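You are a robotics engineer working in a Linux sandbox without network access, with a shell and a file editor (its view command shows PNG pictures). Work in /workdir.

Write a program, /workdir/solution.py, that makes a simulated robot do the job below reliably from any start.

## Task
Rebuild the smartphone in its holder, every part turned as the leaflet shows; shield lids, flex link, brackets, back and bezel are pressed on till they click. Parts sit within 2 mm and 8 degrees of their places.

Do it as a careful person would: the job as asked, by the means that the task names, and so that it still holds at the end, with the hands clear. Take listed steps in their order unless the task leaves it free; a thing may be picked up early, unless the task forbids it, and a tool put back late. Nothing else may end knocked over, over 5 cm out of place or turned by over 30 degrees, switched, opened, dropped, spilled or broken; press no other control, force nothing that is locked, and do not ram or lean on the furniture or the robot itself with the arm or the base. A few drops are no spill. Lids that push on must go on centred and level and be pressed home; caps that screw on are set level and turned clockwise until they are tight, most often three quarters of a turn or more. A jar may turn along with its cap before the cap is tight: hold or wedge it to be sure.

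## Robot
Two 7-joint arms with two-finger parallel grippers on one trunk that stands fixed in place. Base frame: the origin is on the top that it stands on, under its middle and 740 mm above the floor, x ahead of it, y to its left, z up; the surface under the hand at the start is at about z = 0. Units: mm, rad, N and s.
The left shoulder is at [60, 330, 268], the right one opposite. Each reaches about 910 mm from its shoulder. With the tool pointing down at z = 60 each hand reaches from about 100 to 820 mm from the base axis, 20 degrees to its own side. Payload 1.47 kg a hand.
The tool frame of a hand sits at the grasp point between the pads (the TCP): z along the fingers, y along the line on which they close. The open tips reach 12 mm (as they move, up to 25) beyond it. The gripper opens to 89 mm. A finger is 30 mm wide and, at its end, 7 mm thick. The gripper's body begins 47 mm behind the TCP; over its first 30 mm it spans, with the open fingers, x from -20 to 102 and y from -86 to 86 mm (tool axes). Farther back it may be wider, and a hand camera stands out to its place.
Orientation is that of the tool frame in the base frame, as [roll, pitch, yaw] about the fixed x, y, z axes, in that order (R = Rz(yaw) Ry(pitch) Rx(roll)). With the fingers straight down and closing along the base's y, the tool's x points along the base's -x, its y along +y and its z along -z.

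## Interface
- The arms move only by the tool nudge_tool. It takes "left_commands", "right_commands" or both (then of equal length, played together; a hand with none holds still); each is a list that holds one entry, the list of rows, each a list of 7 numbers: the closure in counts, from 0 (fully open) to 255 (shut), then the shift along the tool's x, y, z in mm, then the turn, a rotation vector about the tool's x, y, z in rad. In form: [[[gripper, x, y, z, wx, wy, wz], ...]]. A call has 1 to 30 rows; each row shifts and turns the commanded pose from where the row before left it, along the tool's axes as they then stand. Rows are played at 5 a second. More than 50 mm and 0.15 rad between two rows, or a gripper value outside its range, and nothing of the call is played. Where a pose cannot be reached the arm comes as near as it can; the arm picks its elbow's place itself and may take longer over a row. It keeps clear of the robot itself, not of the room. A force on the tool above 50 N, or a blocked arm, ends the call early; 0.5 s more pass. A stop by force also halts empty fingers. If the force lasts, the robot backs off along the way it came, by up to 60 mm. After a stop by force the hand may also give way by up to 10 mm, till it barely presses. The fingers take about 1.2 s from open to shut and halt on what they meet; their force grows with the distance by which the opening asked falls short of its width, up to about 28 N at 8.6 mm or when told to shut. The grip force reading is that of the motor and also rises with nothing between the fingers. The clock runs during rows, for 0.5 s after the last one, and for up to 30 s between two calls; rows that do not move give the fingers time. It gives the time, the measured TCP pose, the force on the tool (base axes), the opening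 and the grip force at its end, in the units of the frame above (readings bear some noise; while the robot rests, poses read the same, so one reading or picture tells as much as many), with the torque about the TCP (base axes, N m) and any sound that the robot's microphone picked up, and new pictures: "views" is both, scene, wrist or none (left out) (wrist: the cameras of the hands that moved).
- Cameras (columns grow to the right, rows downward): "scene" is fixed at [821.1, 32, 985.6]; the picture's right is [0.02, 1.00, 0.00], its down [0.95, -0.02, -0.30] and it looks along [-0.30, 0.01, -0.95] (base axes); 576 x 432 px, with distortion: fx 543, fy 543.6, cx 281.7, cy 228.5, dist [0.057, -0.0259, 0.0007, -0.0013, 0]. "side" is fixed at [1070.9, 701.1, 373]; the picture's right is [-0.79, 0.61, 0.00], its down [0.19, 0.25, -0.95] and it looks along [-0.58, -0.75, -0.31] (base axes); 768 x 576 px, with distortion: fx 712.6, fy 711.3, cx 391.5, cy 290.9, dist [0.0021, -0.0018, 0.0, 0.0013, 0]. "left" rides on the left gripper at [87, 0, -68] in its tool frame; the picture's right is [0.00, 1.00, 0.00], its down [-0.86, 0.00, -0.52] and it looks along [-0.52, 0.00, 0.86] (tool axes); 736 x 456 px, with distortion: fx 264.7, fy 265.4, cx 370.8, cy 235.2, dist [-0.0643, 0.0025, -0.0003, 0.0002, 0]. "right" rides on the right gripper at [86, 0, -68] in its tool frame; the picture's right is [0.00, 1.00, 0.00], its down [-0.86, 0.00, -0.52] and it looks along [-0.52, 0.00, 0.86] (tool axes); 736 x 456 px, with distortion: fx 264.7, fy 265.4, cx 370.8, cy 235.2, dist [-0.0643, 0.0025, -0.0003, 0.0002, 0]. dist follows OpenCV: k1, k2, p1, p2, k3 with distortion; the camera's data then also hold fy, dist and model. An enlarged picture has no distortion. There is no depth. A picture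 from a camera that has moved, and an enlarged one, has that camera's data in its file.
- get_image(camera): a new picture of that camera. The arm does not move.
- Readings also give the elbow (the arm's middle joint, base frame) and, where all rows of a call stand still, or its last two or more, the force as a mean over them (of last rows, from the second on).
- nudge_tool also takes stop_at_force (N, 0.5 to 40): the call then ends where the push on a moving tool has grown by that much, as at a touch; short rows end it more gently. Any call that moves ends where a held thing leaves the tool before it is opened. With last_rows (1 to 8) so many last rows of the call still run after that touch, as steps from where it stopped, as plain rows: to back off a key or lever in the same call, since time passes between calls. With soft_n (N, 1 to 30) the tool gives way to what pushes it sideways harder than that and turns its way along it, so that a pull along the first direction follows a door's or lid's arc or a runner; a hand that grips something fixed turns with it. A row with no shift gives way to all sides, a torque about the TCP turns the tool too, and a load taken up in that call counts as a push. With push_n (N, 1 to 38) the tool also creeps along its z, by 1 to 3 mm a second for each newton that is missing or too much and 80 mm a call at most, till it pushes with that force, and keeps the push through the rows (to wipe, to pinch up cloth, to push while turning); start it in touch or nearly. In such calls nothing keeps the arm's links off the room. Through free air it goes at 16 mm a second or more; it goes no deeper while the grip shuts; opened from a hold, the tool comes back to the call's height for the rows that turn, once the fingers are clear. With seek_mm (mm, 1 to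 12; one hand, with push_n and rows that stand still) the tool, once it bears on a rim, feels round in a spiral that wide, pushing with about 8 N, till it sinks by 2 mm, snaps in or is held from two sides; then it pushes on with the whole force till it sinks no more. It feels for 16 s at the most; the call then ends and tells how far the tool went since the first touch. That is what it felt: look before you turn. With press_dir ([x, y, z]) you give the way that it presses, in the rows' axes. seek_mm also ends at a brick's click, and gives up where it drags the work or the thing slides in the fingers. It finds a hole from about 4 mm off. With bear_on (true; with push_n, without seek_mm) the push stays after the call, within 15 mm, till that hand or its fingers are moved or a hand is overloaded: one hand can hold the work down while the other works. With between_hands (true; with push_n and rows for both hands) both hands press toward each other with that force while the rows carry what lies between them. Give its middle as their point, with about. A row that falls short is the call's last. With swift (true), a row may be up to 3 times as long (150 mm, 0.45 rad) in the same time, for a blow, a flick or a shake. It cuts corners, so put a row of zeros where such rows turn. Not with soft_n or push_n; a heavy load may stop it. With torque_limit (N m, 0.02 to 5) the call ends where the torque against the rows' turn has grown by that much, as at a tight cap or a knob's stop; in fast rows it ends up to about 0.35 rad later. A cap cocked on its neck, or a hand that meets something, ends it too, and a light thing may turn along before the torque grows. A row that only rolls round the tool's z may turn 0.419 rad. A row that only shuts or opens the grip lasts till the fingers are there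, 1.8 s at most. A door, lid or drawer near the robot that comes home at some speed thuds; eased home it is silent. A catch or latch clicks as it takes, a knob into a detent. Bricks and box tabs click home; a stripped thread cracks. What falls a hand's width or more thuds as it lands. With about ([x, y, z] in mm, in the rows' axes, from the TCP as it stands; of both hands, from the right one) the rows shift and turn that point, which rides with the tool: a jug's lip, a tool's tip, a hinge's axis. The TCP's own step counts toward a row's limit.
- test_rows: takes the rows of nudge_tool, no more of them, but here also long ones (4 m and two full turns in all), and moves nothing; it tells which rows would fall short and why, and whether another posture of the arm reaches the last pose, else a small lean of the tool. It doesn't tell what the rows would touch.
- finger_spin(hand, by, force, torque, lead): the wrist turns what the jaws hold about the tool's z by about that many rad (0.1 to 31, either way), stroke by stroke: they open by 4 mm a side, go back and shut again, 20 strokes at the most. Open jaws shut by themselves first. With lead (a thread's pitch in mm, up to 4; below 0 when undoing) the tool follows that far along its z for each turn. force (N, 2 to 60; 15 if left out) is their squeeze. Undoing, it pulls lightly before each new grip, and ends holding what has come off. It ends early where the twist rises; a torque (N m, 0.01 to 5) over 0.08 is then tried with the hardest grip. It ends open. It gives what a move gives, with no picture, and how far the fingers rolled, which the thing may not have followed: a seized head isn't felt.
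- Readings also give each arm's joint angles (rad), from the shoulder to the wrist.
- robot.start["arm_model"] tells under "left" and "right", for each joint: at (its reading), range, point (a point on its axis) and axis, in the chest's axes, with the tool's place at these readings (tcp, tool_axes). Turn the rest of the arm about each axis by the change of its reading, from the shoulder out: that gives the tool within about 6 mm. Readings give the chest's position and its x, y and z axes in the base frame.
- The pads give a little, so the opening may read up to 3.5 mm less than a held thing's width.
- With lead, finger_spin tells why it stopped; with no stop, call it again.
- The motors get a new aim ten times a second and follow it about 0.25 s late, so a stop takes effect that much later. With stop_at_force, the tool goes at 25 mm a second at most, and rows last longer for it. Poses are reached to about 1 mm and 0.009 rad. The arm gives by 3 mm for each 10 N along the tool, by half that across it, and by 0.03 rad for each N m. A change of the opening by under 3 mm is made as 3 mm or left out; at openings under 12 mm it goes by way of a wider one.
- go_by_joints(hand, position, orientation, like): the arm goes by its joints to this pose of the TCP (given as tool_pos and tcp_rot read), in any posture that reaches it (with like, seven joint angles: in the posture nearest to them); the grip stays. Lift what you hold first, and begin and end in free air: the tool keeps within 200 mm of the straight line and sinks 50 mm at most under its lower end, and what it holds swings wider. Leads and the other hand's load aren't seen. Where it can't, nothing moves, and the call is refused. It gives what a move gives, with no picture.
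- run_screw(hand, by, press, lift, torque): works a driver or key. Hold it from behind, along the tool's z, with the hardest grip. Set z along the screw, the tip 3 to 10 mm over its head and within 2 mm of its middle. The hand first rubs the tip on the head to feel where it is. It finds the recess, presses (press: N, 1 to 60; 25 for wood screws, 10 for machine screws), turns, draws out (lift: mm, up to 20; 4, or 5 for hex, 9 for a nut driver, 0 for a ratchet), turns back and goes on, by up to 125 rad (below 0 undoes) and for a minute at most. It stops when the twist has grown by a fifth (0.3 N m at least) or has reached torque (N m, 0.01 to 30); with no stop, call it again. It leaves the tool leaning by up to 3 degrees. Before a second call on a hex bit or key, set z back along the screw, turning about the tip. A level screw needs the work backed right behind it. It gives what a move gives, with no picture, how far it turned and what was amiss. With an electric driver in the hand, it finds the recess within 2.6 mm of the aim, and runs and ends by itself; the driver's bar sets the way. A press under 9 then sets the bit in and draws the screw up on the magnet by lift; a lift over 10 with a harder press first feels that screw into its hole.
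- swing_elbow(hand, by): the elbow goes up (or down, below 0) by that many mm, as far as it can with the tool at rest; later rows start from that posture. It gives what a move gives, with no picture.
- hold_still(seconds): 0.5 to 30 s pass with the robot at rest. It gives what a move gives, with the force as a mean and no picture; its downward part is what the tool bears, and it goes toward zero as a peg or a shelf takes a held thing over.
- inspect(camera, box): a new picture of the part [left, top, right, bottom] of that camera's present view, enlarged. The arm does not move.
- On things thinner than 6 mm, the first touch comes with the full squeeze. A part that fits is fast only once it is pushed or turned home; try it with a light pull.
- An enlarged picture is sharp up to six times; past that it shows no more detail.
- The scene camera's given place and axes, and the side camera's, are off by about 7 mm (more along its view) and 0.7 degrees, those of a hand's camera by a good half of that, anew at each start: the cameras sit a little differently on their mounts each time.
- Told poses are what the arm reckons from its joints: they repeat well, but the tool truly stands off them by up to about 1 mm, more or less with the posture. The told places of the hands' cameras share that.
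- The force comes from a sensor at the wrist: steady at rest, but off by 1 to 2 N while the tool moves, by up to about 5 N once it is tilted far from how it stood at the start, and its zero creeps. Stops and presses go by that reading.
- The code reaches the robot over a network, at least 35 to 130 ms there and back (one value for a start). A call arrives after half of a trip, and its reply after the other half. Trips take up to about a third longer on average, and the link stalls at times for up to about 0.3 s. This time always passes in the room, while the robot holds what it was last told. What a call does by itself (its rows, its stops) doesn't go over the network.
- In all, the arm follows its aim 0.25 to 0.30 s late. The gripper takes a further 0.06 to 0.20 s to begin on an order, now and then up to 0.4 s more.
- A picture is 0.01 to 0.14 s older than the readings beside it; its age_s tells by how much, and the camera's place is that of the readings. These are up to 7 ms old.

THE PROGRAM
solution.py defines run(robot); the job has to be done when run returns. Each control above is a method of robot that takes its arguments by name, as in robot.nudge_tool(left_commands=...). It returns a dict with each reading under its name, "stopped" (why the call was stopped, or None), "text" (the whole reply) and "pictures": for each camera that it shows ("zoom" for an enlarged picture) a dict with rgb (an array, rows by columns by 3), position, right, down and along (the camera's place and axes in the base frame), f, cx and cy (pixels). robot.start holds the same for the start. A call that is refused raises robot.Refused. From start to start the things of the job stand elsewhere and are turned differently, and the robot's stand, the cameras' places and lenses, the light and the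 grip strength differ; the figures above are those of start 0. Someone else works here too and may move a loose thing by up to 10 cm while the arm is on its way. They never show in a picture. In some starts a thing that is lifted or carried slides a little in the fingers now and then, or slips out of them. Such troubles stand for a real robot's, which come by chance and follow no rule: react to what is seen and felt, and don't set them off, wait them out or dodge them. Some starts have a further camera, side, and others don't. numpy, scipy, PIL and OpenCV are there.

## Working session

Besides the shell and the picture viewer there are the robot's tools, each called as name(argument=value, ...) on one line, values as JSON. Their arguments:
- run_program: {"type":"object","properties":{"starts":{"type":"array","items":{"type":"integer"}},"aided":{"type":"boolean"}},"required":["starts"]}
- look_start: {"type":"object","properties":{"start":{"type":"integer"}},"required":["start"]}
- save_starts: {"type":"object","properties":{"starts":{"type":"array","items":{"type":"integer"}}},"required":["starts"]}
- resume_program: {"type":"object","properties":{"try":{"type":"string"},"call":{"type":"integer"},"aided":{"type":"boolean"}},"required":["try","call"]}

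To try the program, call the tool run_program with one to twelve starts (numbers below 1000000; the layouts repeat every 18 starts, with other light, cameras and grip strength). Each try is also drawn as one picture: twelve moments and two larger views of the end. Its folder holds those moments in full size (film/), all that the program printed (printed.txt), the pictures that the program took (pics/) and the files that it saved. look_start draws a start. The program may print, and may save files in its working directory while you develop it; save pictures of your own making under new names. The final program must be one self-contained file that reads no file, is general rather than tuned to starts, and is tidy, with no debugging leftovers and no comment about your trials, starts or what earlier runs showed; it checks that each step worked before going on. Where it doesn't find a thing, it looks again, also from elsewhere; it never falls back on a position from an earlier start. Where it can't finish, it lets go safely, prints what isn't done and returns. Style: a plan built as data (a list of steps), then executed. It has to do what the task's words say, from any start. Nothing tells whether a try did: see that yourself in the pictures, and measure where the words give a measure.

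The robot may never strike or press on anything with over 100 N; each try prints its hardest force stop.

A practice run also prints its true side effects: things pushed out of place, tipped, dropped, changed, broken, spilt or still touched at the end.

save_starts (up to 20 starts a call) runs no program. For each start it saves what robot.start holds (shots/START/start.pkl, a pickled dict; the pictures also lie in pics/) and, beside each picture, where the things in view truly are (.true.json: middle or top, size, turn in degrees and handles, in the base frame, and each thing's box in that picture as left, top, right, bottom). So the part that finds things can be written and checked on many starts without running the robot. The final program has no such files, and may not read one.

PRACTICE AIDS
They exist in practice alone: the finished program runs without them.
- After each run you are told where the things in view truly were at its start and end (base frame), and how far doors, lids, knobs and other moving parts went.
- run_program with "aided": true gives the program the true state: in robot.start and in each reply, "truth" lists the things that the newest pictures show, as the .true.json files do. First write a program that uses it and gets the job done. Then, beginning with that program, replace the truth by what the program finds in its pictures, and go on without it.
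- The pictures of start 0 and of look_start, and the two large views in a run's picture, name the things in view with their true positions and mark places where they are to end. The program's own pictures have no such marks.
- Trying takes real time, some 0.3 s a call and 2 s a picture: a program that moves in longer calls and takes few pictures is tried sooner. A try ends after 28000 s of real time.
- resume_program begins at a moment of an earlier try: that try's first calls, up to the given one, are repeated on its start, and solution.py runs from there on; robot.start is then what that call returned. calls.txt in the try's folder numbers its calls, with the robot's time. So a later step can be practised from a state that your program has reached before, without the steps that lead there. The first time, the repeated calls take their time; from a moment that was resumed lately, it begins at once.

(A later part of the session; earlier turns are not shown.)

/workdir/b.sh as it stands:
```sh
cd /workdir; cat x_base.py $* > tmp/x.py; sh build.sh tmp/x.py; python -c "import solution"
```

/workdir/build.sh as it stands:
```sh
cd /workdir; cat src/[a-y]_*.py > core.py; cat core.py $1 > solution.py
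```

```bash
cd /workdir && sed -n 1,225p src/i_job.py
```

```text
# ---------------------------------------------------------------- fitting a part

ATTEMPTS = 24
HARDEST_PRESS = 40.0
GIVE, SIDE_GIVE, SAG = 0.3, 0.15, 0.025      # mm for each N: the arm along and across the tool, and the holder
TIPPING, LANE = (1.25, 1.42, 1.6), 28.0


class Fitter:
    """Brings one part from wherever it lies into its seat."""

    def __init__(self, bench, stock, part):
        self.bench, self.stock, self.part = bench, stock, part
        self.held, self.failed, self.depth = None, [], part.depth
        self.moves = self.shoves = self.balks = self.doubts = self.pushes = self.presses = self.upsets = 0

    @property
    def arm(self):
        return self.bench.arm

    @property
    def stuck(self):
        """Whether the part has to come off the holder, so that what lies under it can be checked."""
        return self.upsets >= 3

    def run(self):
        """Tells whether the part is home; if not, it lies clear of the holder."""
        bench, stock, part = self.bench, self.stock, self.part
        trouble, wary = "it would not lie flat", 0
        for arm in bench.arms:
            arm.heard = False
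        for _ in range(ATTEMPTS):
            try:
                if wary:
                    self.let_go()
                log('==', part.name, snap(self))  # DEV
                found = stock.seek(part, wary)
                if not found:
                    trouble = "it was not found"
                    break
                if self.stuck and not bench.on_holder(found[0].middle):
                    return False
                if self.advance(*found):
                    self.upsets += 1
                    self.settle()
                    stock.forget(part)
                    bench.seated.append(part)
                    return True
                wary = 0
            except Setback as setback:
                trouble, wary = setback, wary + 1
                log('SETBACK', setback)  # DEV
        raise Setback(trouble)

    def advance(self, sighting, views):
        """Do what brings the part a step further; tells whether it should now be at its seat."""
        part, pose = self.part, self.on_frame(sighting, views)
        offset = part.offset(pose)
        if offset < 1.0 + 0.3 * part.clicks and self.doubts < 2:
            self.doubts += 1
            return True
        near = offset < 8 or (offset < 16 and pose.tilt < 0.5 and len(self.failed) > 1)
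        if near and self.pushes < 4 and (self.failed or not (part.tall or self.stuck)):
            self.push_home(pose)
            return True
        if offset >= 8 and part.clicks and self.bench.on_holder(sighting.middle, -10):
            self.upsets += 3
        choice = self.choose(sighting, views[0])
        if isinstance(choice, Stroke):
            self.shove(sighting, choice)
            return False
        self.take(sighting, choice)
        if not choice.seat:
            self.set_aside(choice.tips)
            return False
        self.put_in(choice)
        return True

    def on_frame(self, sighting, views):
        """The part's pose in the frame's axes; if it lies on the frame, it is measured against that anew."""
        bench, shape = self.bench, self.part.shape
        if bench.on_holder(sighting.middle, -20):
            views = [bench.tied(view, shape.blocks(sighting.pose)) for view in views]
            if all(views):
                pose, _ = fit(views, shape, bench.frame.inv @ sighting.pose, (1, 1, 1, 0.1, 0.1, 0.1), blocks=bench.built())
                sighting.pose = bench.frame @ pose
                log('  on frame', fmt(Pose(self.part.seat).inv @ pose), round(_, 2))  # DEV
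        return bench.frame.inv @ sighting.pose

    def let_go(self):
        """After a setback: set down what the hand still holds, and get clear."""
        arm = self.arm
        if arm.holding:
            self.set_aside()
        else:
            arm.grip(min(FULL_WIDTH, arm.width + 4))
            arm.go(raised(arm.aim))

    def choose(self, sighting, view):
        """Pick the arm, and a grasp for the seat if the part lies well, else one for a bare place or a shove."""
        bench, part, pose = self.bench, self.part, sighting.pose
        around = Surroundings(sighting, view, self.stock, self.failed)
        grasps = rough_grasps(part, self.depth, pose, around.bearing)
        options = [bench.easiest((around.rate(g, pose), [pose @ g.tool], g) for g in grasps)]
        if options[0][0] > 4.5:
            options.append(bench.easiest(
                (cost + 2.5 + self.shoves, [s.start, s.start.moved(s.way)], s) for cost, s in around.strokes()))
        if pose.tilt < 0.07 and not self.stuck:
            grasps = [*seat_grasps(part, self.depth, bench.built(), bench.tippy)]
            detour = min(g.cost for g in grasps) + 1.0 + 2 * self.moves + 3 * part.large
            options.append(bench.easiest(
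                (around.rate(g, pose) - detour, [pose @ g.tool, bench.frame @ g.seat @ g.tool], g) for g in grasps))
        cost, arm, choice = min(options, key=lambda option: option[0])
        if cost > HOPELESS + 4 * (len(self.failed) + self.balks):
            self.balks += 1
            log(' hopeless', [round(float(o[0]), 2) for o in options])  # DEV
            raise Setback("the fingers cannot get at it")
        log(' choose', arm.side, 'costs', [round(float(o[0]), 2) for o in options], *((round(choice.cost, 2), 'w', choice.width, 'tool', fmt(choice.tool), 'seat', bool(choice.seat), 'lift', round(choice.lift, 2), round(choice.floor, 2), 'tips', choice.tips) if isinstance(choice, Grasp) else ('DRAG' if choice.leans else 'SHOVE', fmt(choice.start), choice.way)))  # DEV
        keep('clutter', view, part=part.name, P=pose, G=pose @ choice.tool if isinstance(choice, Grasp) else choice.start, w=getattr(choice, 'width', 0), chart=np.packbits(around.clutter > 0), n=around.clutter.shape)  # DEV
        bench.use(arm)
        return choice

    def note_failure(self, soles, why):
        self.failed.append(soles)
        raise Setback(why)

    def hover(self, tool, width, least):
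        """The tool pose, raised by least or till the fingers clear the holder."""
        room = headroom(tool(finger_soles(width, PICK_GAP)), self.bench.built(self.bench.frame), 3)
        return tool.moved(max(least, 4 - room) * Z)

    def shove(self, sighting, stroke):
        """Move the part away from what keeps the fingers off it."""
        arm, way = self.arm, stroke.way
        self.shoves += 1
        arm.set_opening(0)
        arm.travel(self.hover(stroke.start, 0, 22), stroke.start)
        wanted = stroke.start.p[2] - tip_length(0)
        if arm.feel(arm.tip_height - wanted + 6 * stroke.leans, stride=1):
            if arm.tip_height > wanted + 1.5 + stroke.leans:
                self.note_failure(arm.pose(finger_soles(0)), "the fingers met something")
            if not stroke.leans:
                arm.rise(1)
        low = arm.aim
        arm.go(low.moved(way), stride=2, stop_at_force=4)
        log('  shoved', arm.pose.p - low.p, round(arm.tip_height - wanted, 2), arm.read('force'), arm.reply['stopped'])  # DEV
        slack = unit(way) * (not stroke.leans)
        self.stock.expect(self.part, sighting.pose.moved(arm.aim.p - low.p - 2.5 * slack))
        back = arm.aim.moved(-3 * slack)
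        arm.go(back, raised(back))

    def refit(self, sighting, within):
        """Look again at the part, which should be at the sighting's height and within that far of it."""
        bench, shape, pose = self.bench, self.part.shape, sighting.pose
        view = self.arm.look_at(shape, pose)
        blocks = bench.built(bench.frame) if bench.on_holder(pose.p, 30) else []
        starts = pose, search_near(view, shape, pose, within, max(0.4, shape.radius / 60))[1]
        seen, score = max((fit([view], shape, start, (1, 1, 0.02, 0.003, 0.003, 0.05), blocks=blocks) for start in starts),
                          key=lambda item: item[1] - 0.02 * apart(item[0].p, pose.p))
        keep('refit', view, part=self.part.name, P=seen)  # DEV
        log('  refit', seen.p - pose.p, round(score, 2))  # DEV
        if score * colour_score([view], shape, seen, blocks) ** 0.7 < min(0.35, 0.45 * sighting.score):
            raise Setback("it is no longer there")
        sighting.pose = seen

    def reach_round(self, sighting, grasp):
        """Bring the open fingers down beside the part, and correct the sighting's height by touch."""
        arm, bench, shape = self.arm, self.bench, self.part.shape
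        arm.set_opening(min(FULL_WIDTH, grasp.width + grasp.gap))
        tool = sighting.pose @ grasp.tool
        bottom, top = np.sort(shape.bounds(sighting.pose).corners()[:, 2])[[0, -1]]
        arm.travel(self.hover(tool, grasp.width, max(20, top - lowest(tool) + 15)), tool)
        self.refit(sighting, 5)
        pose, tool = sighting.pose, sighting.pose @ grasp.tool
        arm.go(self.hover(tool, grasp.width, top + 8 - lowest(tool)))
        if bottom > bench.mat + 18 or (0.07 < pose.tilt < 3.07 and (self.part.large or bench.on_holder(pose.p, 5))):
            arm.feel(arm.tip_height - tip_level(tool, arm.width), stride=1)
        else:
            stand = STAND_HEIGHT * (abs(bottom - STAND_HEIGHT - bench.mat) < 2)
            touched = arm.feel(arm.tip_height - bottom + stand + 2)
            error = min((arm.tip_height + height - bottom for height in (0, stand)), key=abs)
            if touched and -3 < error < (1.3 if grasp.seat else 0):
                sighting.pose = pose.moved(error * Z)
            log('  touch', touched, round(error, 2), arm.read('force'))  # DEV
        wanted = tip_level(sighting.pose @ grasp.tool, arm.width)
        if arm.tip_height > max(wanted + grasp.spare + min(0.6, 0.15 * len(self.failed)), bottom + 1):
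            log('  above wanted', round(arm.tip_height - wanted, 2))  # DEV
            self.note_failure(grasp.soles(arm.pose), "the fingers met something")
        wanted = min(wanted - 0.1, tip_level(tool, arm.width) + 0.3)
        for step in range(3):
            if abs(wanted - arm.tip_height) < 0.5 or (not step and arm.tip_height > wanted):
                break
            arm.rise(np.round(wanted - arm.tip_height))
        log('  depth error', round(wanted - arm.tip_height, 2))  # DEV

    def draw_out(self, pose):
        """Pull the held part from under the rim of the tray that bears the frame."""
        points = self.bench.frame.inv(pose(self.part.solid))
        inset = np.array([TRAY.w, TRAY.h]) / 2 + 1.5 - np.abs(points[:, :2])
        under = (points[:, 2] < TRAY.z0 + 1) & np.all(inset > 0, axis=1)
        if under.any():
            k = inset[under].max(0).argmin()
            way = self.bench.frame.R[:, k] * np.sign(points[under, k].mean())
            self.arm.go(self.arm.aim.moved(inset[under, k].max() * way), stride=2, stop_at_force=5)

    def take(self, sighting, grasp):
        """Pick the part up, and note its pose in the tool's axes."""
        arm, part = self.arm, self.part
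        self.stock.doubted.append(sighting.middle)
        self.reach_round(sighting, grasp)
        if grasp.seat:
            self.refit(sighting, 1.5)
        self.held, soles = arm.pose.inv @ sighting.pose, grasp.soles(arm.pose)
        arm.grip(grasp.width - SQUEEZE)
        log('  shut', arm.width, arm.read('grip_force'), arm.read('force'))  # DEV
        if self.bench.on_holder(sighting.middle) and arm.width > grasp.width + grasp.gap - PICK_GAP + 1.5:
            arm.grip(grasp.width + grasp.gap)
            self.note_failure(soles, "the fingers caught something else")
        self.draw_out(sighting.pose)
        if not (arm.holding and arm.rise(10) and arm.holding):
            self.failed += [soles] * (self.depth > part.depth)
            self.depth = min(self.depth + 0.5, part.depth + 1)
            raise Setback("the fingers lost it")
```

```bash
cd /workdir && cat src/f_grasp.py src/j_plan.py; cat tmp/t_mock.py
```

```text
# ---------------------------------------------------------------- choosing grasps and strokes

PICK_GAP, RELEASE_GAP, SQUEEZE = 5.0, 3.0, 2.0
SHOVES, DRAGS = (16, 45, 90), (10, 30)
BACK_PITCH = 0.4
STEP_SCATTER = 0.25


@dataclass
class Grasp:
    """How the hand holds a part: the tool's pose in the part's axes, and where the part is then taken."""
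    tool: Pose
    body: Box
    width: float
    cost: float
    gap: float = PICK_GAP
    spare: float = 0.6      # how much higher the fingers may stay
    seat: Pose = None       # None: the part is only set aside
    lift: float = 0.0       # how far above its seat the fingers come to rest on something
    floor: float = 0.0      # how far above its seat they have to stay, lest they upset a neighbour
    tips: bool = False      # the hand tips over as it sets it aside

    def soles(self, tool):
        return tool(finger_soles(self.width, self.gap))

    def sweeps(self, tool, points):
        """Which of the points lie under the open fingers."""
        x, y, _ = np.abs(tool.inv(points)).T
        return (x < 17.5) & (y > self.width / 2 - 1) & (y < (self.width + self.gap) / 2 + 8.5)


def seat_grasps(part, depth, blocks, tippy):
    """The grasps on a part that lies flat, rated by how far the fingers let it go in (frame axes)."""
    for body, side in itertools.product(part.bodies, part.sides):
        width = (body.h, body.w)[side % 2]
        for offset in np.arange(-10.5, 11, 1.5) if width + PICK_GAP < FULL_WIDTH else ():
            tool = upright(body.x, body.y, body.z1 - depth + tip_length(width), side * np.pi / 2)
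            tool = tool @ Pose((offset, 0, 0))
            soles = tool(finger_soles(width, RELEASE_GAP))
            for seat in part.seats():
                lift = max(0.0, -headroom(seat(soles), blocks, 0.3))
                floor = 1.2 - headroom(seat(soles), tippy, 0.3)
                height = max(lift, floor, part.rim - 1.4)
                room = min((b.distance(seat(soles) + height * Z).min() for b in tippy), default=np.inf)
                cost = 0.003 * offset ** 2 + height + max(0, 2 - room)
                yield Grasp(tool, body, width, cost, seat=seat, lift=lift, floor=floor)


def closing_ways(part, pose, bearing):
    """Ways to close the fingers on a part: the direction, the width that they may end at, and a cost if it is unusual.

    A small part may also be taken across its corners, at turns counted from bearing.
    """
    size, level = np.ptp(part.solid, axis=0), np.flatnonzero(np.abs(pose.R[2]) < 0.6)
    for k, sign in itertools.product(level, SIGNS):
        yield sign * pose.R[:, k], size[k], 0.7 * (1 - k not in part.sides)
    for yaw in () if part.large else bearing + np.arange(24) * np.pi / 12:
        yield turn(yaw * Z) @ Y, size[level].min(), 1.5


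def tipping_holds(part, body, x, overturned):
    """Offsets and pitches of the hand that let it tip a part over, which spans x along the fingers' width.

    A small part is taken at the fingers' far corner, so that the tipped hand can set it down. A long one is taken
    by its end with the hand pitched the other way, so that it can be stood up and beyond.
    """
    if overturned and np.ptp(x) > 29:
        return [(x.max() - body.corner - PAD_CORNER, BACK_PITCH)]
    return [] if overturned and part.large else [(10, 0), (11.5, 0)]


def rough_grasps(part, depth, pose, bearing):
    """The grasps that bring a part, however it lies, to a bare place and a step nearer to lying flat."""
    points, up = pose(part.solid), pose.R[:, 2]
    for body, (axis, least, unusual) in itertools.product(part.bodies, closing_ways(part, pose, bearing)):
        box = body.placed(pose)
        tool = upright(*box.pose.p[:2], 0, np.arctan2(-axis[0], axis[1]))
        (x, y, _), z = tool.inv(points).T, points[:, 2]
        reach = max(14.5, np.ptp(tool.inv(box.corners())[:, 0]) / 2 - 6)
        holds = [(share * reach, 0, False, unusual + 3 * (pose.tilt > 0.87) + share ** 2 + share ** 8)
                 for share in np.linspace(-1, 1, 21)]
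        if not (unusual or -2.6 < np.arctan2(up @ tool.R[:, 0], up[2]) < 0.87):
            holds += [(offset, pitch, True, 0.5 + (up[2] < -0.5 and not pitch and least < max(body.w, body.h)))
                      for offset, pitch in tipping_holds(part, body, x, up[2] < -0.5)
                      if tool.inv(pose.p)[0] < 10]
        for offset, pitch, tips, cost in holds:
            ends = np.sort(y[np.abs(x - offset) < 18])[[0, -1]]
            extent, skin = np.ptp(ends), 0.7 + np.ptp(z) * abs(axis[2])
            faces = [z[(np.abs(x - offset) < 14.5) & (np.abs(y - end) < skin)] for end in ends]
            if all(map(len, faces)) and extent + PICK_GAP < FULL_WIDTH - 2:
                top, width = min(map(max, faces)), min(least, extent)
                deep = max(depth, (0.9 if pitch else 0.6) * (top - min(map(min, faces))))
                corner = Pose((PAD_CORNER, 0, tip_length(width)))
                grip = tool.moved((top - deep + tip_length(width)) * Z) @ Pose((offset, ends.mean(), 0))
                grip = grip @ corner @ Pose(R=turn(-pitch * Y)) @ corner.inv
                cost += 3 * abs(axis[2]) + 2 * max(0, 2.5 - top + z.min())
                yield Grasp(pose.inv @ grip, body, width, cost, extent - width + PICK_GAP,
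                            spare=deep - min(part.depth, 3.5) + 0.6, tips=tips)


@dataclass
class Stroke:
    """A move of the shut fingers that pushes a part from the side, or leans on it and drags it along."""
    start: Pose
    way: np.ndarray
    leans: bool = False

    def soles(self):
        return np.vstack([self.start(finger_soles(0)) + t * self.way for t in along(self.way)])


def along(way):
    return np.linspace(0, 1, 2 + int(np.linalg.norm(way) / 10))


class Surroundings:
    """What stands round a loose part: known things, whatever else a view shows, and where the fingers have failed."""

    def __init__(self, sighting, view, stock, failed):
        bench, part, (bottom, _) = stock.bench, sighting.part, sighting.span
        own = part.shape.bounds(sighting.pose)
        self.part, self.pose, self.bench, self.stock = part, sighting.pose, bench, stock
        self.bearing = bench.frame.yaw * bench.on_holder(sighting.middle, 40)
        self.blocks = bench.built(bench.frame) + stock.blocks(part)
        self.plan = Plan(view, sighting.middle, part.shape.radius + 60, 0.5)
        self.clutter = self.plan.clutter(own) * (not bench.on_holder(sighting.middle))
        self.ground = bottom + MAT_THICKNESS * self.plan.mat(own) * (bottom < bench.mat - 2)
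        self.slides = abs(bottom - bench.mat) > 2
        self.suspects = [(points, self.plan.sample(self.clutter, points) + 0.02) for points in failed]

    def step_up(self, points):
        """How far the points would be inside the mat, where the part lies on the table beside it."""
        ground = self.plan.sample(self.ground, points)
        return np.max((ground - points[:, 2])[ground > self.ground.min()], initial=0)

    def hindrance(self, points, spare=0.0):
        """A cost for bringing the points down to where they are."""
        lowest_points = points[points[:, 2] < points[:, 2].min() + 1]
        return (2 * max(0, -headroom(points, self.blocks, 1.2) - spare) + np.clip(8 * (self.step_up(points) - spare), 0, 12)
                + min(1.5, 60 * self.plan.sample(self.clutter, lowest_points).mean())
                + max(0, 4 - self.bench.arm.leaflet.distance(points).min()))

    def rate(self, grasp, pose):
        tool = pose @ grasp.tool
        return grasp.cost + self.hindrance(grasp.soles(tool), grasp.spare) + sum(
            min(4, 8 * np.average(grasp.sweeps(tool, points), weights=odds)) for points, odds in self.suspects)

    def outcome(self, way):
        """A cost for moving the part that way and taking it there; it is kept from the table's edge."""
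        part, bench, middle = self.part, self.bench, self.pose(self.part.shape.middle)
        points = self.pose(part.solid)
        path = np.vstack([points + t * way + 1.5 * Z for t in along(way)[1:]])
        falls = bench.on_holder(middle) and not bench.on_holder(middle + way, -4)
        pose = self.pose.moved(way + falls * (bench.mat - points[:, 2].min()) * Z)
        brink = (self.stock.astray(middle + way) - self.stock.astray(middle)) * (unit(way)[0] > -0.5)
        return (np.linalg.norm(way) / 60 + 2 * falls + 2 * max(0, brink - 2)
                + min(10, 2 * max(0, -headroom(path, self.blocks, -1.2)) + 8 * self.step_up(middle + way * along(way)[:, None] - Z))
                + min((self.rate(grasp, pose) for grasp in rough_grasps(part, part.depth, pose, self.bearing)), default=4))

    def shoves(self):
        """Strokes from the side, each after its cost."""
        part, pose = self.part, self.pose
        points, level = pose(part.solid), pose.R[:, np.argmin(np.abs(pose.R[2]))]
        for side, length in itertools.product(range(4), SHOVES if part.large else SHOVES[:2]):
            tool = upright(*pose(part.shape.middle)[:2], tip_length(0), np.arctan2(level[1], level[0]) + side * np.pi / 2)
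            way, local = -length * tool.R[:, 1], tool.inv(points)
            outcome, near = self.outcome(way), points[local[:, 1] > local[:, 1].max() - 3, 2].max()
            for share in np.linspace(-1, 1, 9):
                start = tool @ Pose((share * (np.ptp(local[:, 0]) / 2 + 10), local[:, 1].max() + TIP_THICKNESS + 2.5, 0))
                soles = Stroke(start, way).soles()
                lift = max(points[:, 2].min() + 1, 0.7 - headroom(soles, self.blocks, 0.7), 0.5 + self.step_up(soles))
                start = start.moved(lift * Z)
                cost = outcome + self.hindrance(start(finger_soles(0)), 1) + 3 * max(0, 2 + lift - near) + share ** 2
                yield cost, Stroke(start, way)

    def drags(self):
        """Strokes on the part's top, each after its cost; it slides on the table and the holder, but not on the mat."""
        points = self.pose(self.part.solid)
        top = np.r_[points[points[:, 2] > points[:, 2].max() - 1, :2].mean(0), points[:, 2].max() + tip_length(0)]
        for eighth, length in itertools.product(range(8 * self.slides), DRAGS):
            way = turn((self.bearing + eighth * np.pi / 4) * Z) @ (length * X)
            outcome = self.outcome(way)
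            for side, x, y in itertools.product(range(4), (0, -7, 7, -13, 13), (0, -4, 4)):
                stroke = Stroke(upright(*top, self.bearing + side * np.pi / 2) @ Pose((x, y, 0)), way, leans=True)
                yield outcome + self.hindrance(stroke.soles()) + 0.004 * x ** 2 + 0.04 * y ** 2, stroke

    def strokes(self):
        """Strokes that bring the part to where it is easier to take, each after its cost."""
        for cost, stroke in (*self.shoves(), *self.drags()):
            yield cost + sum(4 * np.average(np.abs(stroke.start.inv(soles)[:, :2] / (16, 7)).max(1) < 1, weights=odds)
                             for soles, odds in self.suspects), stroke


def presses_on(top, blocks):
    """Poses of the shut fingers on the spot top, each with the room that is left over other things."""
    for side in range(4):
        for offset in (0, -4, 4, -8, 8):
            tool = upright(top[0], top[1], top[2] + tip_length(0), side * np.pi / 2) @ Pose((offset, 0, 0))
            yield tool, min(headroom(tool(finger_soles(0)), blocks, 0.7), 0.8) - 0.02 * abs(offset)


def strokes_on(part, pose, blocks):
    """Sideways strokes of the shut fingers that push a part back over its seat: merit, start and end (frame axes)."""
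    seat = min(part.seats(), key=partial(part.misfit, pose))
    for box, side in itertools.product(part.bodies, range(4)):
        tool = seat @ upright(box.x, box.y, tip_length(0), side * np.pi / 2)
        corners = pose([(box.x + i * box.w / 2, box.y + j * box.h / 2, box.z1) for i in SIGNS for j in SIGNS])
        reach, half = tool.inv(corners)[:, 1], (box.h, box.w)[side % 2] / 2
        overhang, edge = reach.max() - half, corners[np.argsort(reach)[2:], 2].mean() - seat.p[2]
        for offset in np.arange(-12, 12.1, 3):
            end = tool @ Pose((offset, half + TIP_THICKNESS, 0))
            start = end @ Pose((0, max(overhang, 0) + 2, 0))
            soles = np.vstack([each(finger_soles(0)) for each in (start, end)])
            lift = max(edge - 4.5, 0.3 - headroom(soles, blocks, 0.3))
            need = np.clip(overhang, 0, 2) + 0.1 * overhang + edge - box.z1
            merit = need + np.interp(edge - lift, (0.3, 1, 3.5), (-3, 0, 0.8)) - 0.02 * abs(offset)
            yield merit, start.moved(lift * Z), end.moved(lift * Z)


def best_step(tool, held, goal, part):
    """The step that is likely to bring a held part nearest to its goal, as a shift and a turn.

    The arm moves by whole millimetres, and not exactly; a lean by half degrees makes up the fractions.
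    """
    corners = part.corners()
    level = np.round(rotvec_of(goal.R @ (tool @ held).R.T) / ANGLE_STEP)
    steps = []
    for lean in itertools.product(range(-3, 4), range(-3, 4), range(-1, 2)):
        rotvec = (level + lean) * ANGLE_STEP
        pose = tool.moved(0, rotvec) @ held
        for shift in np.round(goal.p - pose.p) * np.array([(1, 1, 1), (0, 0, 1)]):
            errors = goal.inv(pose(corners) + shift) - corners
            error = np.hypot(np.abs(errors[:, :2]).max(), STEP_SCATTER * shift[:2].any())
            steps.append((error + 0.15 * np.ptp(errors[:, 2]) + 0.03 * rotvec.any(), shift, rotvec))
    return min(steps, key=lambda step: step[0])[1:]


# ---------------------------------------------------------------- the plan

def make_plan(bench, stock):
    """The job as a list of steps: what each achieves, how often it is tried, and its action with the arguments."""
    def fit_part(part):
        for _ in range(3):
            if Fitter(bench, stock, part).run():
                return
            review()
        raise Setback("it does not go into its seat")

    def review():
        displaced = bench.displaced()
        for part in displaced:
            bench.seated.remove(part)
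            stock.expect(part, bench.frame @ Pose(part.seat))
        for part in displaced:
            fit_part(part)

    plan = [("find the leaflet", 1, bench.find_leaflet), ("find the holder", 2, bench.find_holder)]
    for arm in bench.arms:
        plan += [(f"gauge the {arm.side} camera", 3, bench.calibrate, arm.side),
                 (f"gauge the {arm.side} finger tips", 3, bench.gauge_tips)]
        plan += [("survey the table", 2, stock.survey, y) for y in STATIONS if y * arm.sign > 0]
    for panel in LEAFLET:
        plan += [(f"fit the {part.name}", 1, fit_part, part) for part in panel]
        if BACK not in panel and BEZEL not in panel:
            plan.append(("check the parts in the frame", 1, review))
    return plan


def carry_out(step):
    """Gives what went wrong at the last try, or None when the step is done."""
    _, tries, action, *arguments = step
    trouble = None
    for _ in range(tries):
        try:
            return action(*arguments)
        except Setback as setback:
            trouble = setback
            log('STEP SETBACK', setback)  # DEV
    return trouble


def withdraw(bench):
    """Set down whatever a hand holds, and park both."""
    for arm in sorted(bench.arms, key=lambda each: each is not bench.arm):
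        if arm.holding:
            arm.feel(arm.tip_height + 2)
            arm.grip(arm.width + 6)
        try:
            bench.park(arm)
        except Setback:
            arm.rise(100)


def run(robot):
    bench = Bench(robot)
    plan = make_plan(bench, Stock(bench))
    for number, step in enumerate(plan):
        trouble = carry_out(step)
        if trouble:
            print(f"Could not {step[0]}: {trouble}.")
            print("Not done:", "; ".join(dict.fromkeys(later[0] for later in plan[number:])))
            break
    else:
        print("The phone is rebuilt.")
    withdraw(bench)
import pickle,time,numpy as np, solution as S
from solution import *
S.say=lambda *a,**k: print(*a,**k)
st=pickle.load(open('shots/1/start.pkl','rb'))
class Refused(Exception): pass
class Fake:
    Refused=Refused
    def __init__(s): s.start=st; s.r=dict(st); s.r.update(stopped=None,text=''); s.ch={h:Chain(st,h) for h in('left','right')}; s.hold=None
    def pose(s,h): return Pose(s.r[h+'_tool_pos'],Rotation.from_euler('xyz',s.r[h+'_tcp_rot']).as_matrix())
    def setp(s,h,p): s.r=dict(s.r); s.r[h+'_tool_pos']=p.p; s.r[h+'_tcp_rot']=Rotation.from_matrix(p.R).as_euler('xyz')
    def nudge_tool(s,**k):
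        h='left' if 'left_commands' in k else 'right'; p=s.pose(h)
        for r in k[h+'_commands'][0]:
            assert np.linalg.norm(r[1:4])<=50 and np.linalg.norm(r[4:])<=.15 and 0<=r[0]<=255,r
            p=p@Pose(r[1:4],turn(r[4:]))
        s.setp(h,p); w=88.8*(1-r[0]/255)
        s.r[h+'_width']=max(w,s.hold or 0); s.r[h+'_grip_force']=16*(s.hold is not None and w<s.hold)
        return s.r
    def go_by_joints(s,hand,position,orientation,like):
        s.setp(hand,Pose(position,Rotation.from_euler('xyz',orientation).as_matrix())); s.r[hand+'_joint angles']=like; return s.r
    def inspect(s,camera,box): return dict(pictures=dict(zoom=dict(rgb=np.full((456,736,3),150,np.uint8),f=265*736/(box[2]-box[0]),cx=368,cy=228)))
SN=pickle.load(open('runs/037_start37/snaps.pkl','rb'))
by={p.name:p for p in PARTS}
def setup(k):
    N=SN[k]; r=Fake(); b=Bench(r); s=Stock(b)
    for a,(cam,zoom,tip,fr) in zip(b.arms,N['arms']):
        a.camera,a.zoom,a.tip_error=Pose(*cam),zoom,tip; b.frames[a]=Pose(*fr); a.leaflet=Block(Pose(*N['leaf'][0]),np.array(N['leaf'][1]))
    b.seated=[by[n] for n in N['seated']]
    s.leads=[Sighting(by[n],Pose(*p),sc) for n,p,sc in N['leads']]; s.bare=[(np.array(p),x) for p,x in N['bare']]
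    return r,b,s
for part,R,place in [(FLEX,turn(np.pi*X),(480,200)),(MAIN_CAMERA,turn(np.pi*X),(480,200)),(EARPIECE,turn(np.pi/2*X),(520,-200)),(BEZEL,turn(np.pi*X),(480,200)),(BACK,turn(np.pi*X),(480,250)),(BATTERY,turn(np.pi*X),(480,250)),(MAIN_BOARD,turn(np.pi*X),(480,250)),(SILVER_BRACKET,turn(np.pi/2*X),(480,250)),(SILVER_BRACKET,turn(np.pi*X),(480,250)),(BACK,np.eye(3),None),(SMALL_LID,np.eye(3),None)]:
    r,b,s=setup(3); f=Fitter(b,s,part); t=time.process_time()
    if place: pose=Pose((*place,0),R); pose=pose.moved((b.mat-part.shape.bounds(pose).corners()[:,2].min())*Z)
    else: pose=b.frame@Pose((55+part.shape.size[0]/2+1,0,-26))
    si=Sighting(part,pose,.9); b.arm.face(pose.p,[np.pi],200,0); v=b.arm.look([pose.p],80)
    print('=====',part.name,round(np.degrees(pose.tilt)))
    c=f.choose(si,v); print('  cpu',round(time.process_time()-t,1))
    if isinstance(c,Grasp):
        b.arm.travel(pose@c.tool); f.held=c.tool.inv; r.hold=c.width; b.arm.grip(c.width-2)
        try: f.set_aside(c.tips)
        except Setback as e: print('SETBACK',e)
    else: f.shove(si,*c)
    print('  cpu',round(time.process_time()-t,1))
```

```bash
cd /workdir && sed -i 's/f.shove(si,\*c)/f.shove(si,c)/' tmp/t_mock.py && sh b.sh x_none.py && PYTHONPATH=$PYTHONPATH:. timeout 560 python tmp/t_mock.py 2>&1 | cut -c1-220
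```

```text
      TEXT 0.0 
===== flex link 180
 choose left costs [0.5] 0.5 w 11.0 tool [  0.   -38.99 -24.85] [-18.  -18.  -88.7] seat False lift 0.0 0.0 tips True
[0]  cpu 0.6
 aside 17.31 [589.88 387.57  77.11] [-95.6 -59.9 -82.1] [-42.75 -88.18  -0.  ]
  down False [ 0.  0. -8.] [0. 0. 0.] [ 0.33  0.63  0.    2.1  -1.62  1.39  2.73]
  swept None
  cpu 4.2
===== main camera 180
 choose left costs [0.5] 0.5 w 14.0 tool [  0.    11.5  -21.43] [ 0. -0. 90.] seat False lift 0.0 0.0 tips True
[1]  cpu 2.1
 aside 10.17 [608.55 401.27  31.43] [-104.1  -65.   -75.1] [-42.98 -88.07   0.  ]
  down False [ 0. -0. -8.] [0. 0. 0.] [ 0.51  0.61 -0.3   2.07 -1.5   1.05  2.63]
  swept None
  cpu 4.0
===== earpiece 90
 choose right costs [4.44] 4.24 w 12.0 tool [ 0.   23.98 15.55] [ 69.3  69.3 -69.3] seat False lift 0.0 0.0 tips False
[2]  cpu 2.2
 aside 7.27 [ 431.96 -337.2    33.37] [180.   -1.8   0. ] [97.98 -1.92 -0.  ]
  down False [ 0.  0. -8.] [0. 0. 0.] [-0.02 -0.05  0.    2.59 -0.    0.6  -0.  ]
  swept None
  cpu 2.8
===== bezel 180
 choose left costs [0.5] 0.5 w 33.0 tool [  0.    11.5  -21.34] [ 0. -0. 90.] seat False lift 0.0 0.0 tips True
[3]  cpu 1.8
 aside 12.33 [609.45 403.12  31.51] [-104.1  -65.   -75.1] [-42.98 -88.07   0.  ]
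  down False [ 0. -0. -8.] [0. 0. 0.] [ 0.51  0.61 -0.3   2.07 -1.51  1.05  2.63]
  swept None
  cpu 3.6
===== back 180
 choose left costs [0.5] 0.5 w 64.0 tool [  0.    62.81 -17.55] [ 18.  -18.   88.7] seat False lift 0.0 0.0 tips True
[4]  cpu 0.6
 aside 24.0 [549.38 377.94 118.45] [-86.  -54.4 -88.6] [-41.99 -88.55  -0.  ]
  down False [ 0.  0. -8.] [0. 0. 0.] [ 0.43  0.58  0.    2.21 -1.59  1.59  2.79]
  swept None
  cpu 4.0
===== battery 180
 choose left costs [0.5] 0.5 w 42.0 tool [  0.   -26.76 -22.51] [-18.  -18.  -88.7] seat False lift 0.0 0.0 tips True
[5]  cpu 0.6
 aside 16.19 [567.83 403.41  54.44] [-94.3 -61.  -81.1] [-40.2  -89.38  -0.  ]
  down False [ 0.  0. -8.] [0. 0. 0.] [ 0.32  0.62  0.    2.16 -1.61  1.39  2.77]
  swept None
  cpu 4.8
===== main board 180
 choose left costs [3.1] 3.1 w 54.0 tool [  0.     9.8  -20.24] [ 18.  -18.   88.7] seat False lift 0.0 0.0 tips True
[6]  cpu 0.5
 aside 15.84 [597.  392.4  28.1] [134.  -25.8  96.7] [-90.99  36.41  -0.  ]
  down False [ 0.  0. -8.] [0. 0. 0.] [ 0.57  0.62 -0.9   2.44  2.44  1.32 -2.57]
  swept None
  cpu 2.1
===== silver bracket 90
 choose left costs [0.5] 0.5 w 59.39999999999998 tool [ 0.   20.03 12.7 ] [ 69.3 -69.3  69.3] seat False lift 0.0 0.0 tips True
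[7]  cpu 0.5
 aside 6.5 [542.23 399.76  28.05] [134.3 -25.3  96.9] [-0.  0. -0.]
  down False [ 0.  0. -8.] [0. 0. 0.] [ 0.5   0.49 -0.9   2.59  2.35  1.34 -2.7 ]
  cpu 1.7
===== silver bracket 180
 choose left costs [3.0] 3.0 w 59.39999999999998 tool [  0.     0.   -16.99] [ 0. -0. 90.] seat False lift 0.0 0.0 tips False
[8]  cpu 0.5
 aside 10.27 [557.   394.    29.99] [179.6  11.5   0. ] [-0. -0.  0.]
  down False [ 0.  0. -8.] [0. 0. 0.] [ 0.16  0.33 -0.3   2.11  0.15  0.72 -0.1 ]
  cpu 1.2
===== back 0
 choose left costs [16.99, 14.17, 15.83] SHOVE [407.34  88.15  30.01] [ 127.5 -127.     0. ] [90.    0.36 -0.  ]
[9]  cpu 4.9
  shoved [90.    0.36  0.  ] 0.0 [0. 0. 0.] None
  cpu 5.0
===== small shield lid 0
 choose left costs [0.55, 0.02] 2.04 w 11 tool [ 9.   -0.   24.75] [180.  -0.   0.] seat True lift 0.0 -3.6 tips False
[10]  cpu 2.7
 aside 7.68 [397.58 223.28  29.99] [177.9 -27.5   0. ] [-0. -0. -0.]
  down False [ 0.  0. -8.] [0. 0. 0.] [ 0.31 -0.1   0.    2.65  0.    0.59 -0.  ]
  cpu 3.3
```

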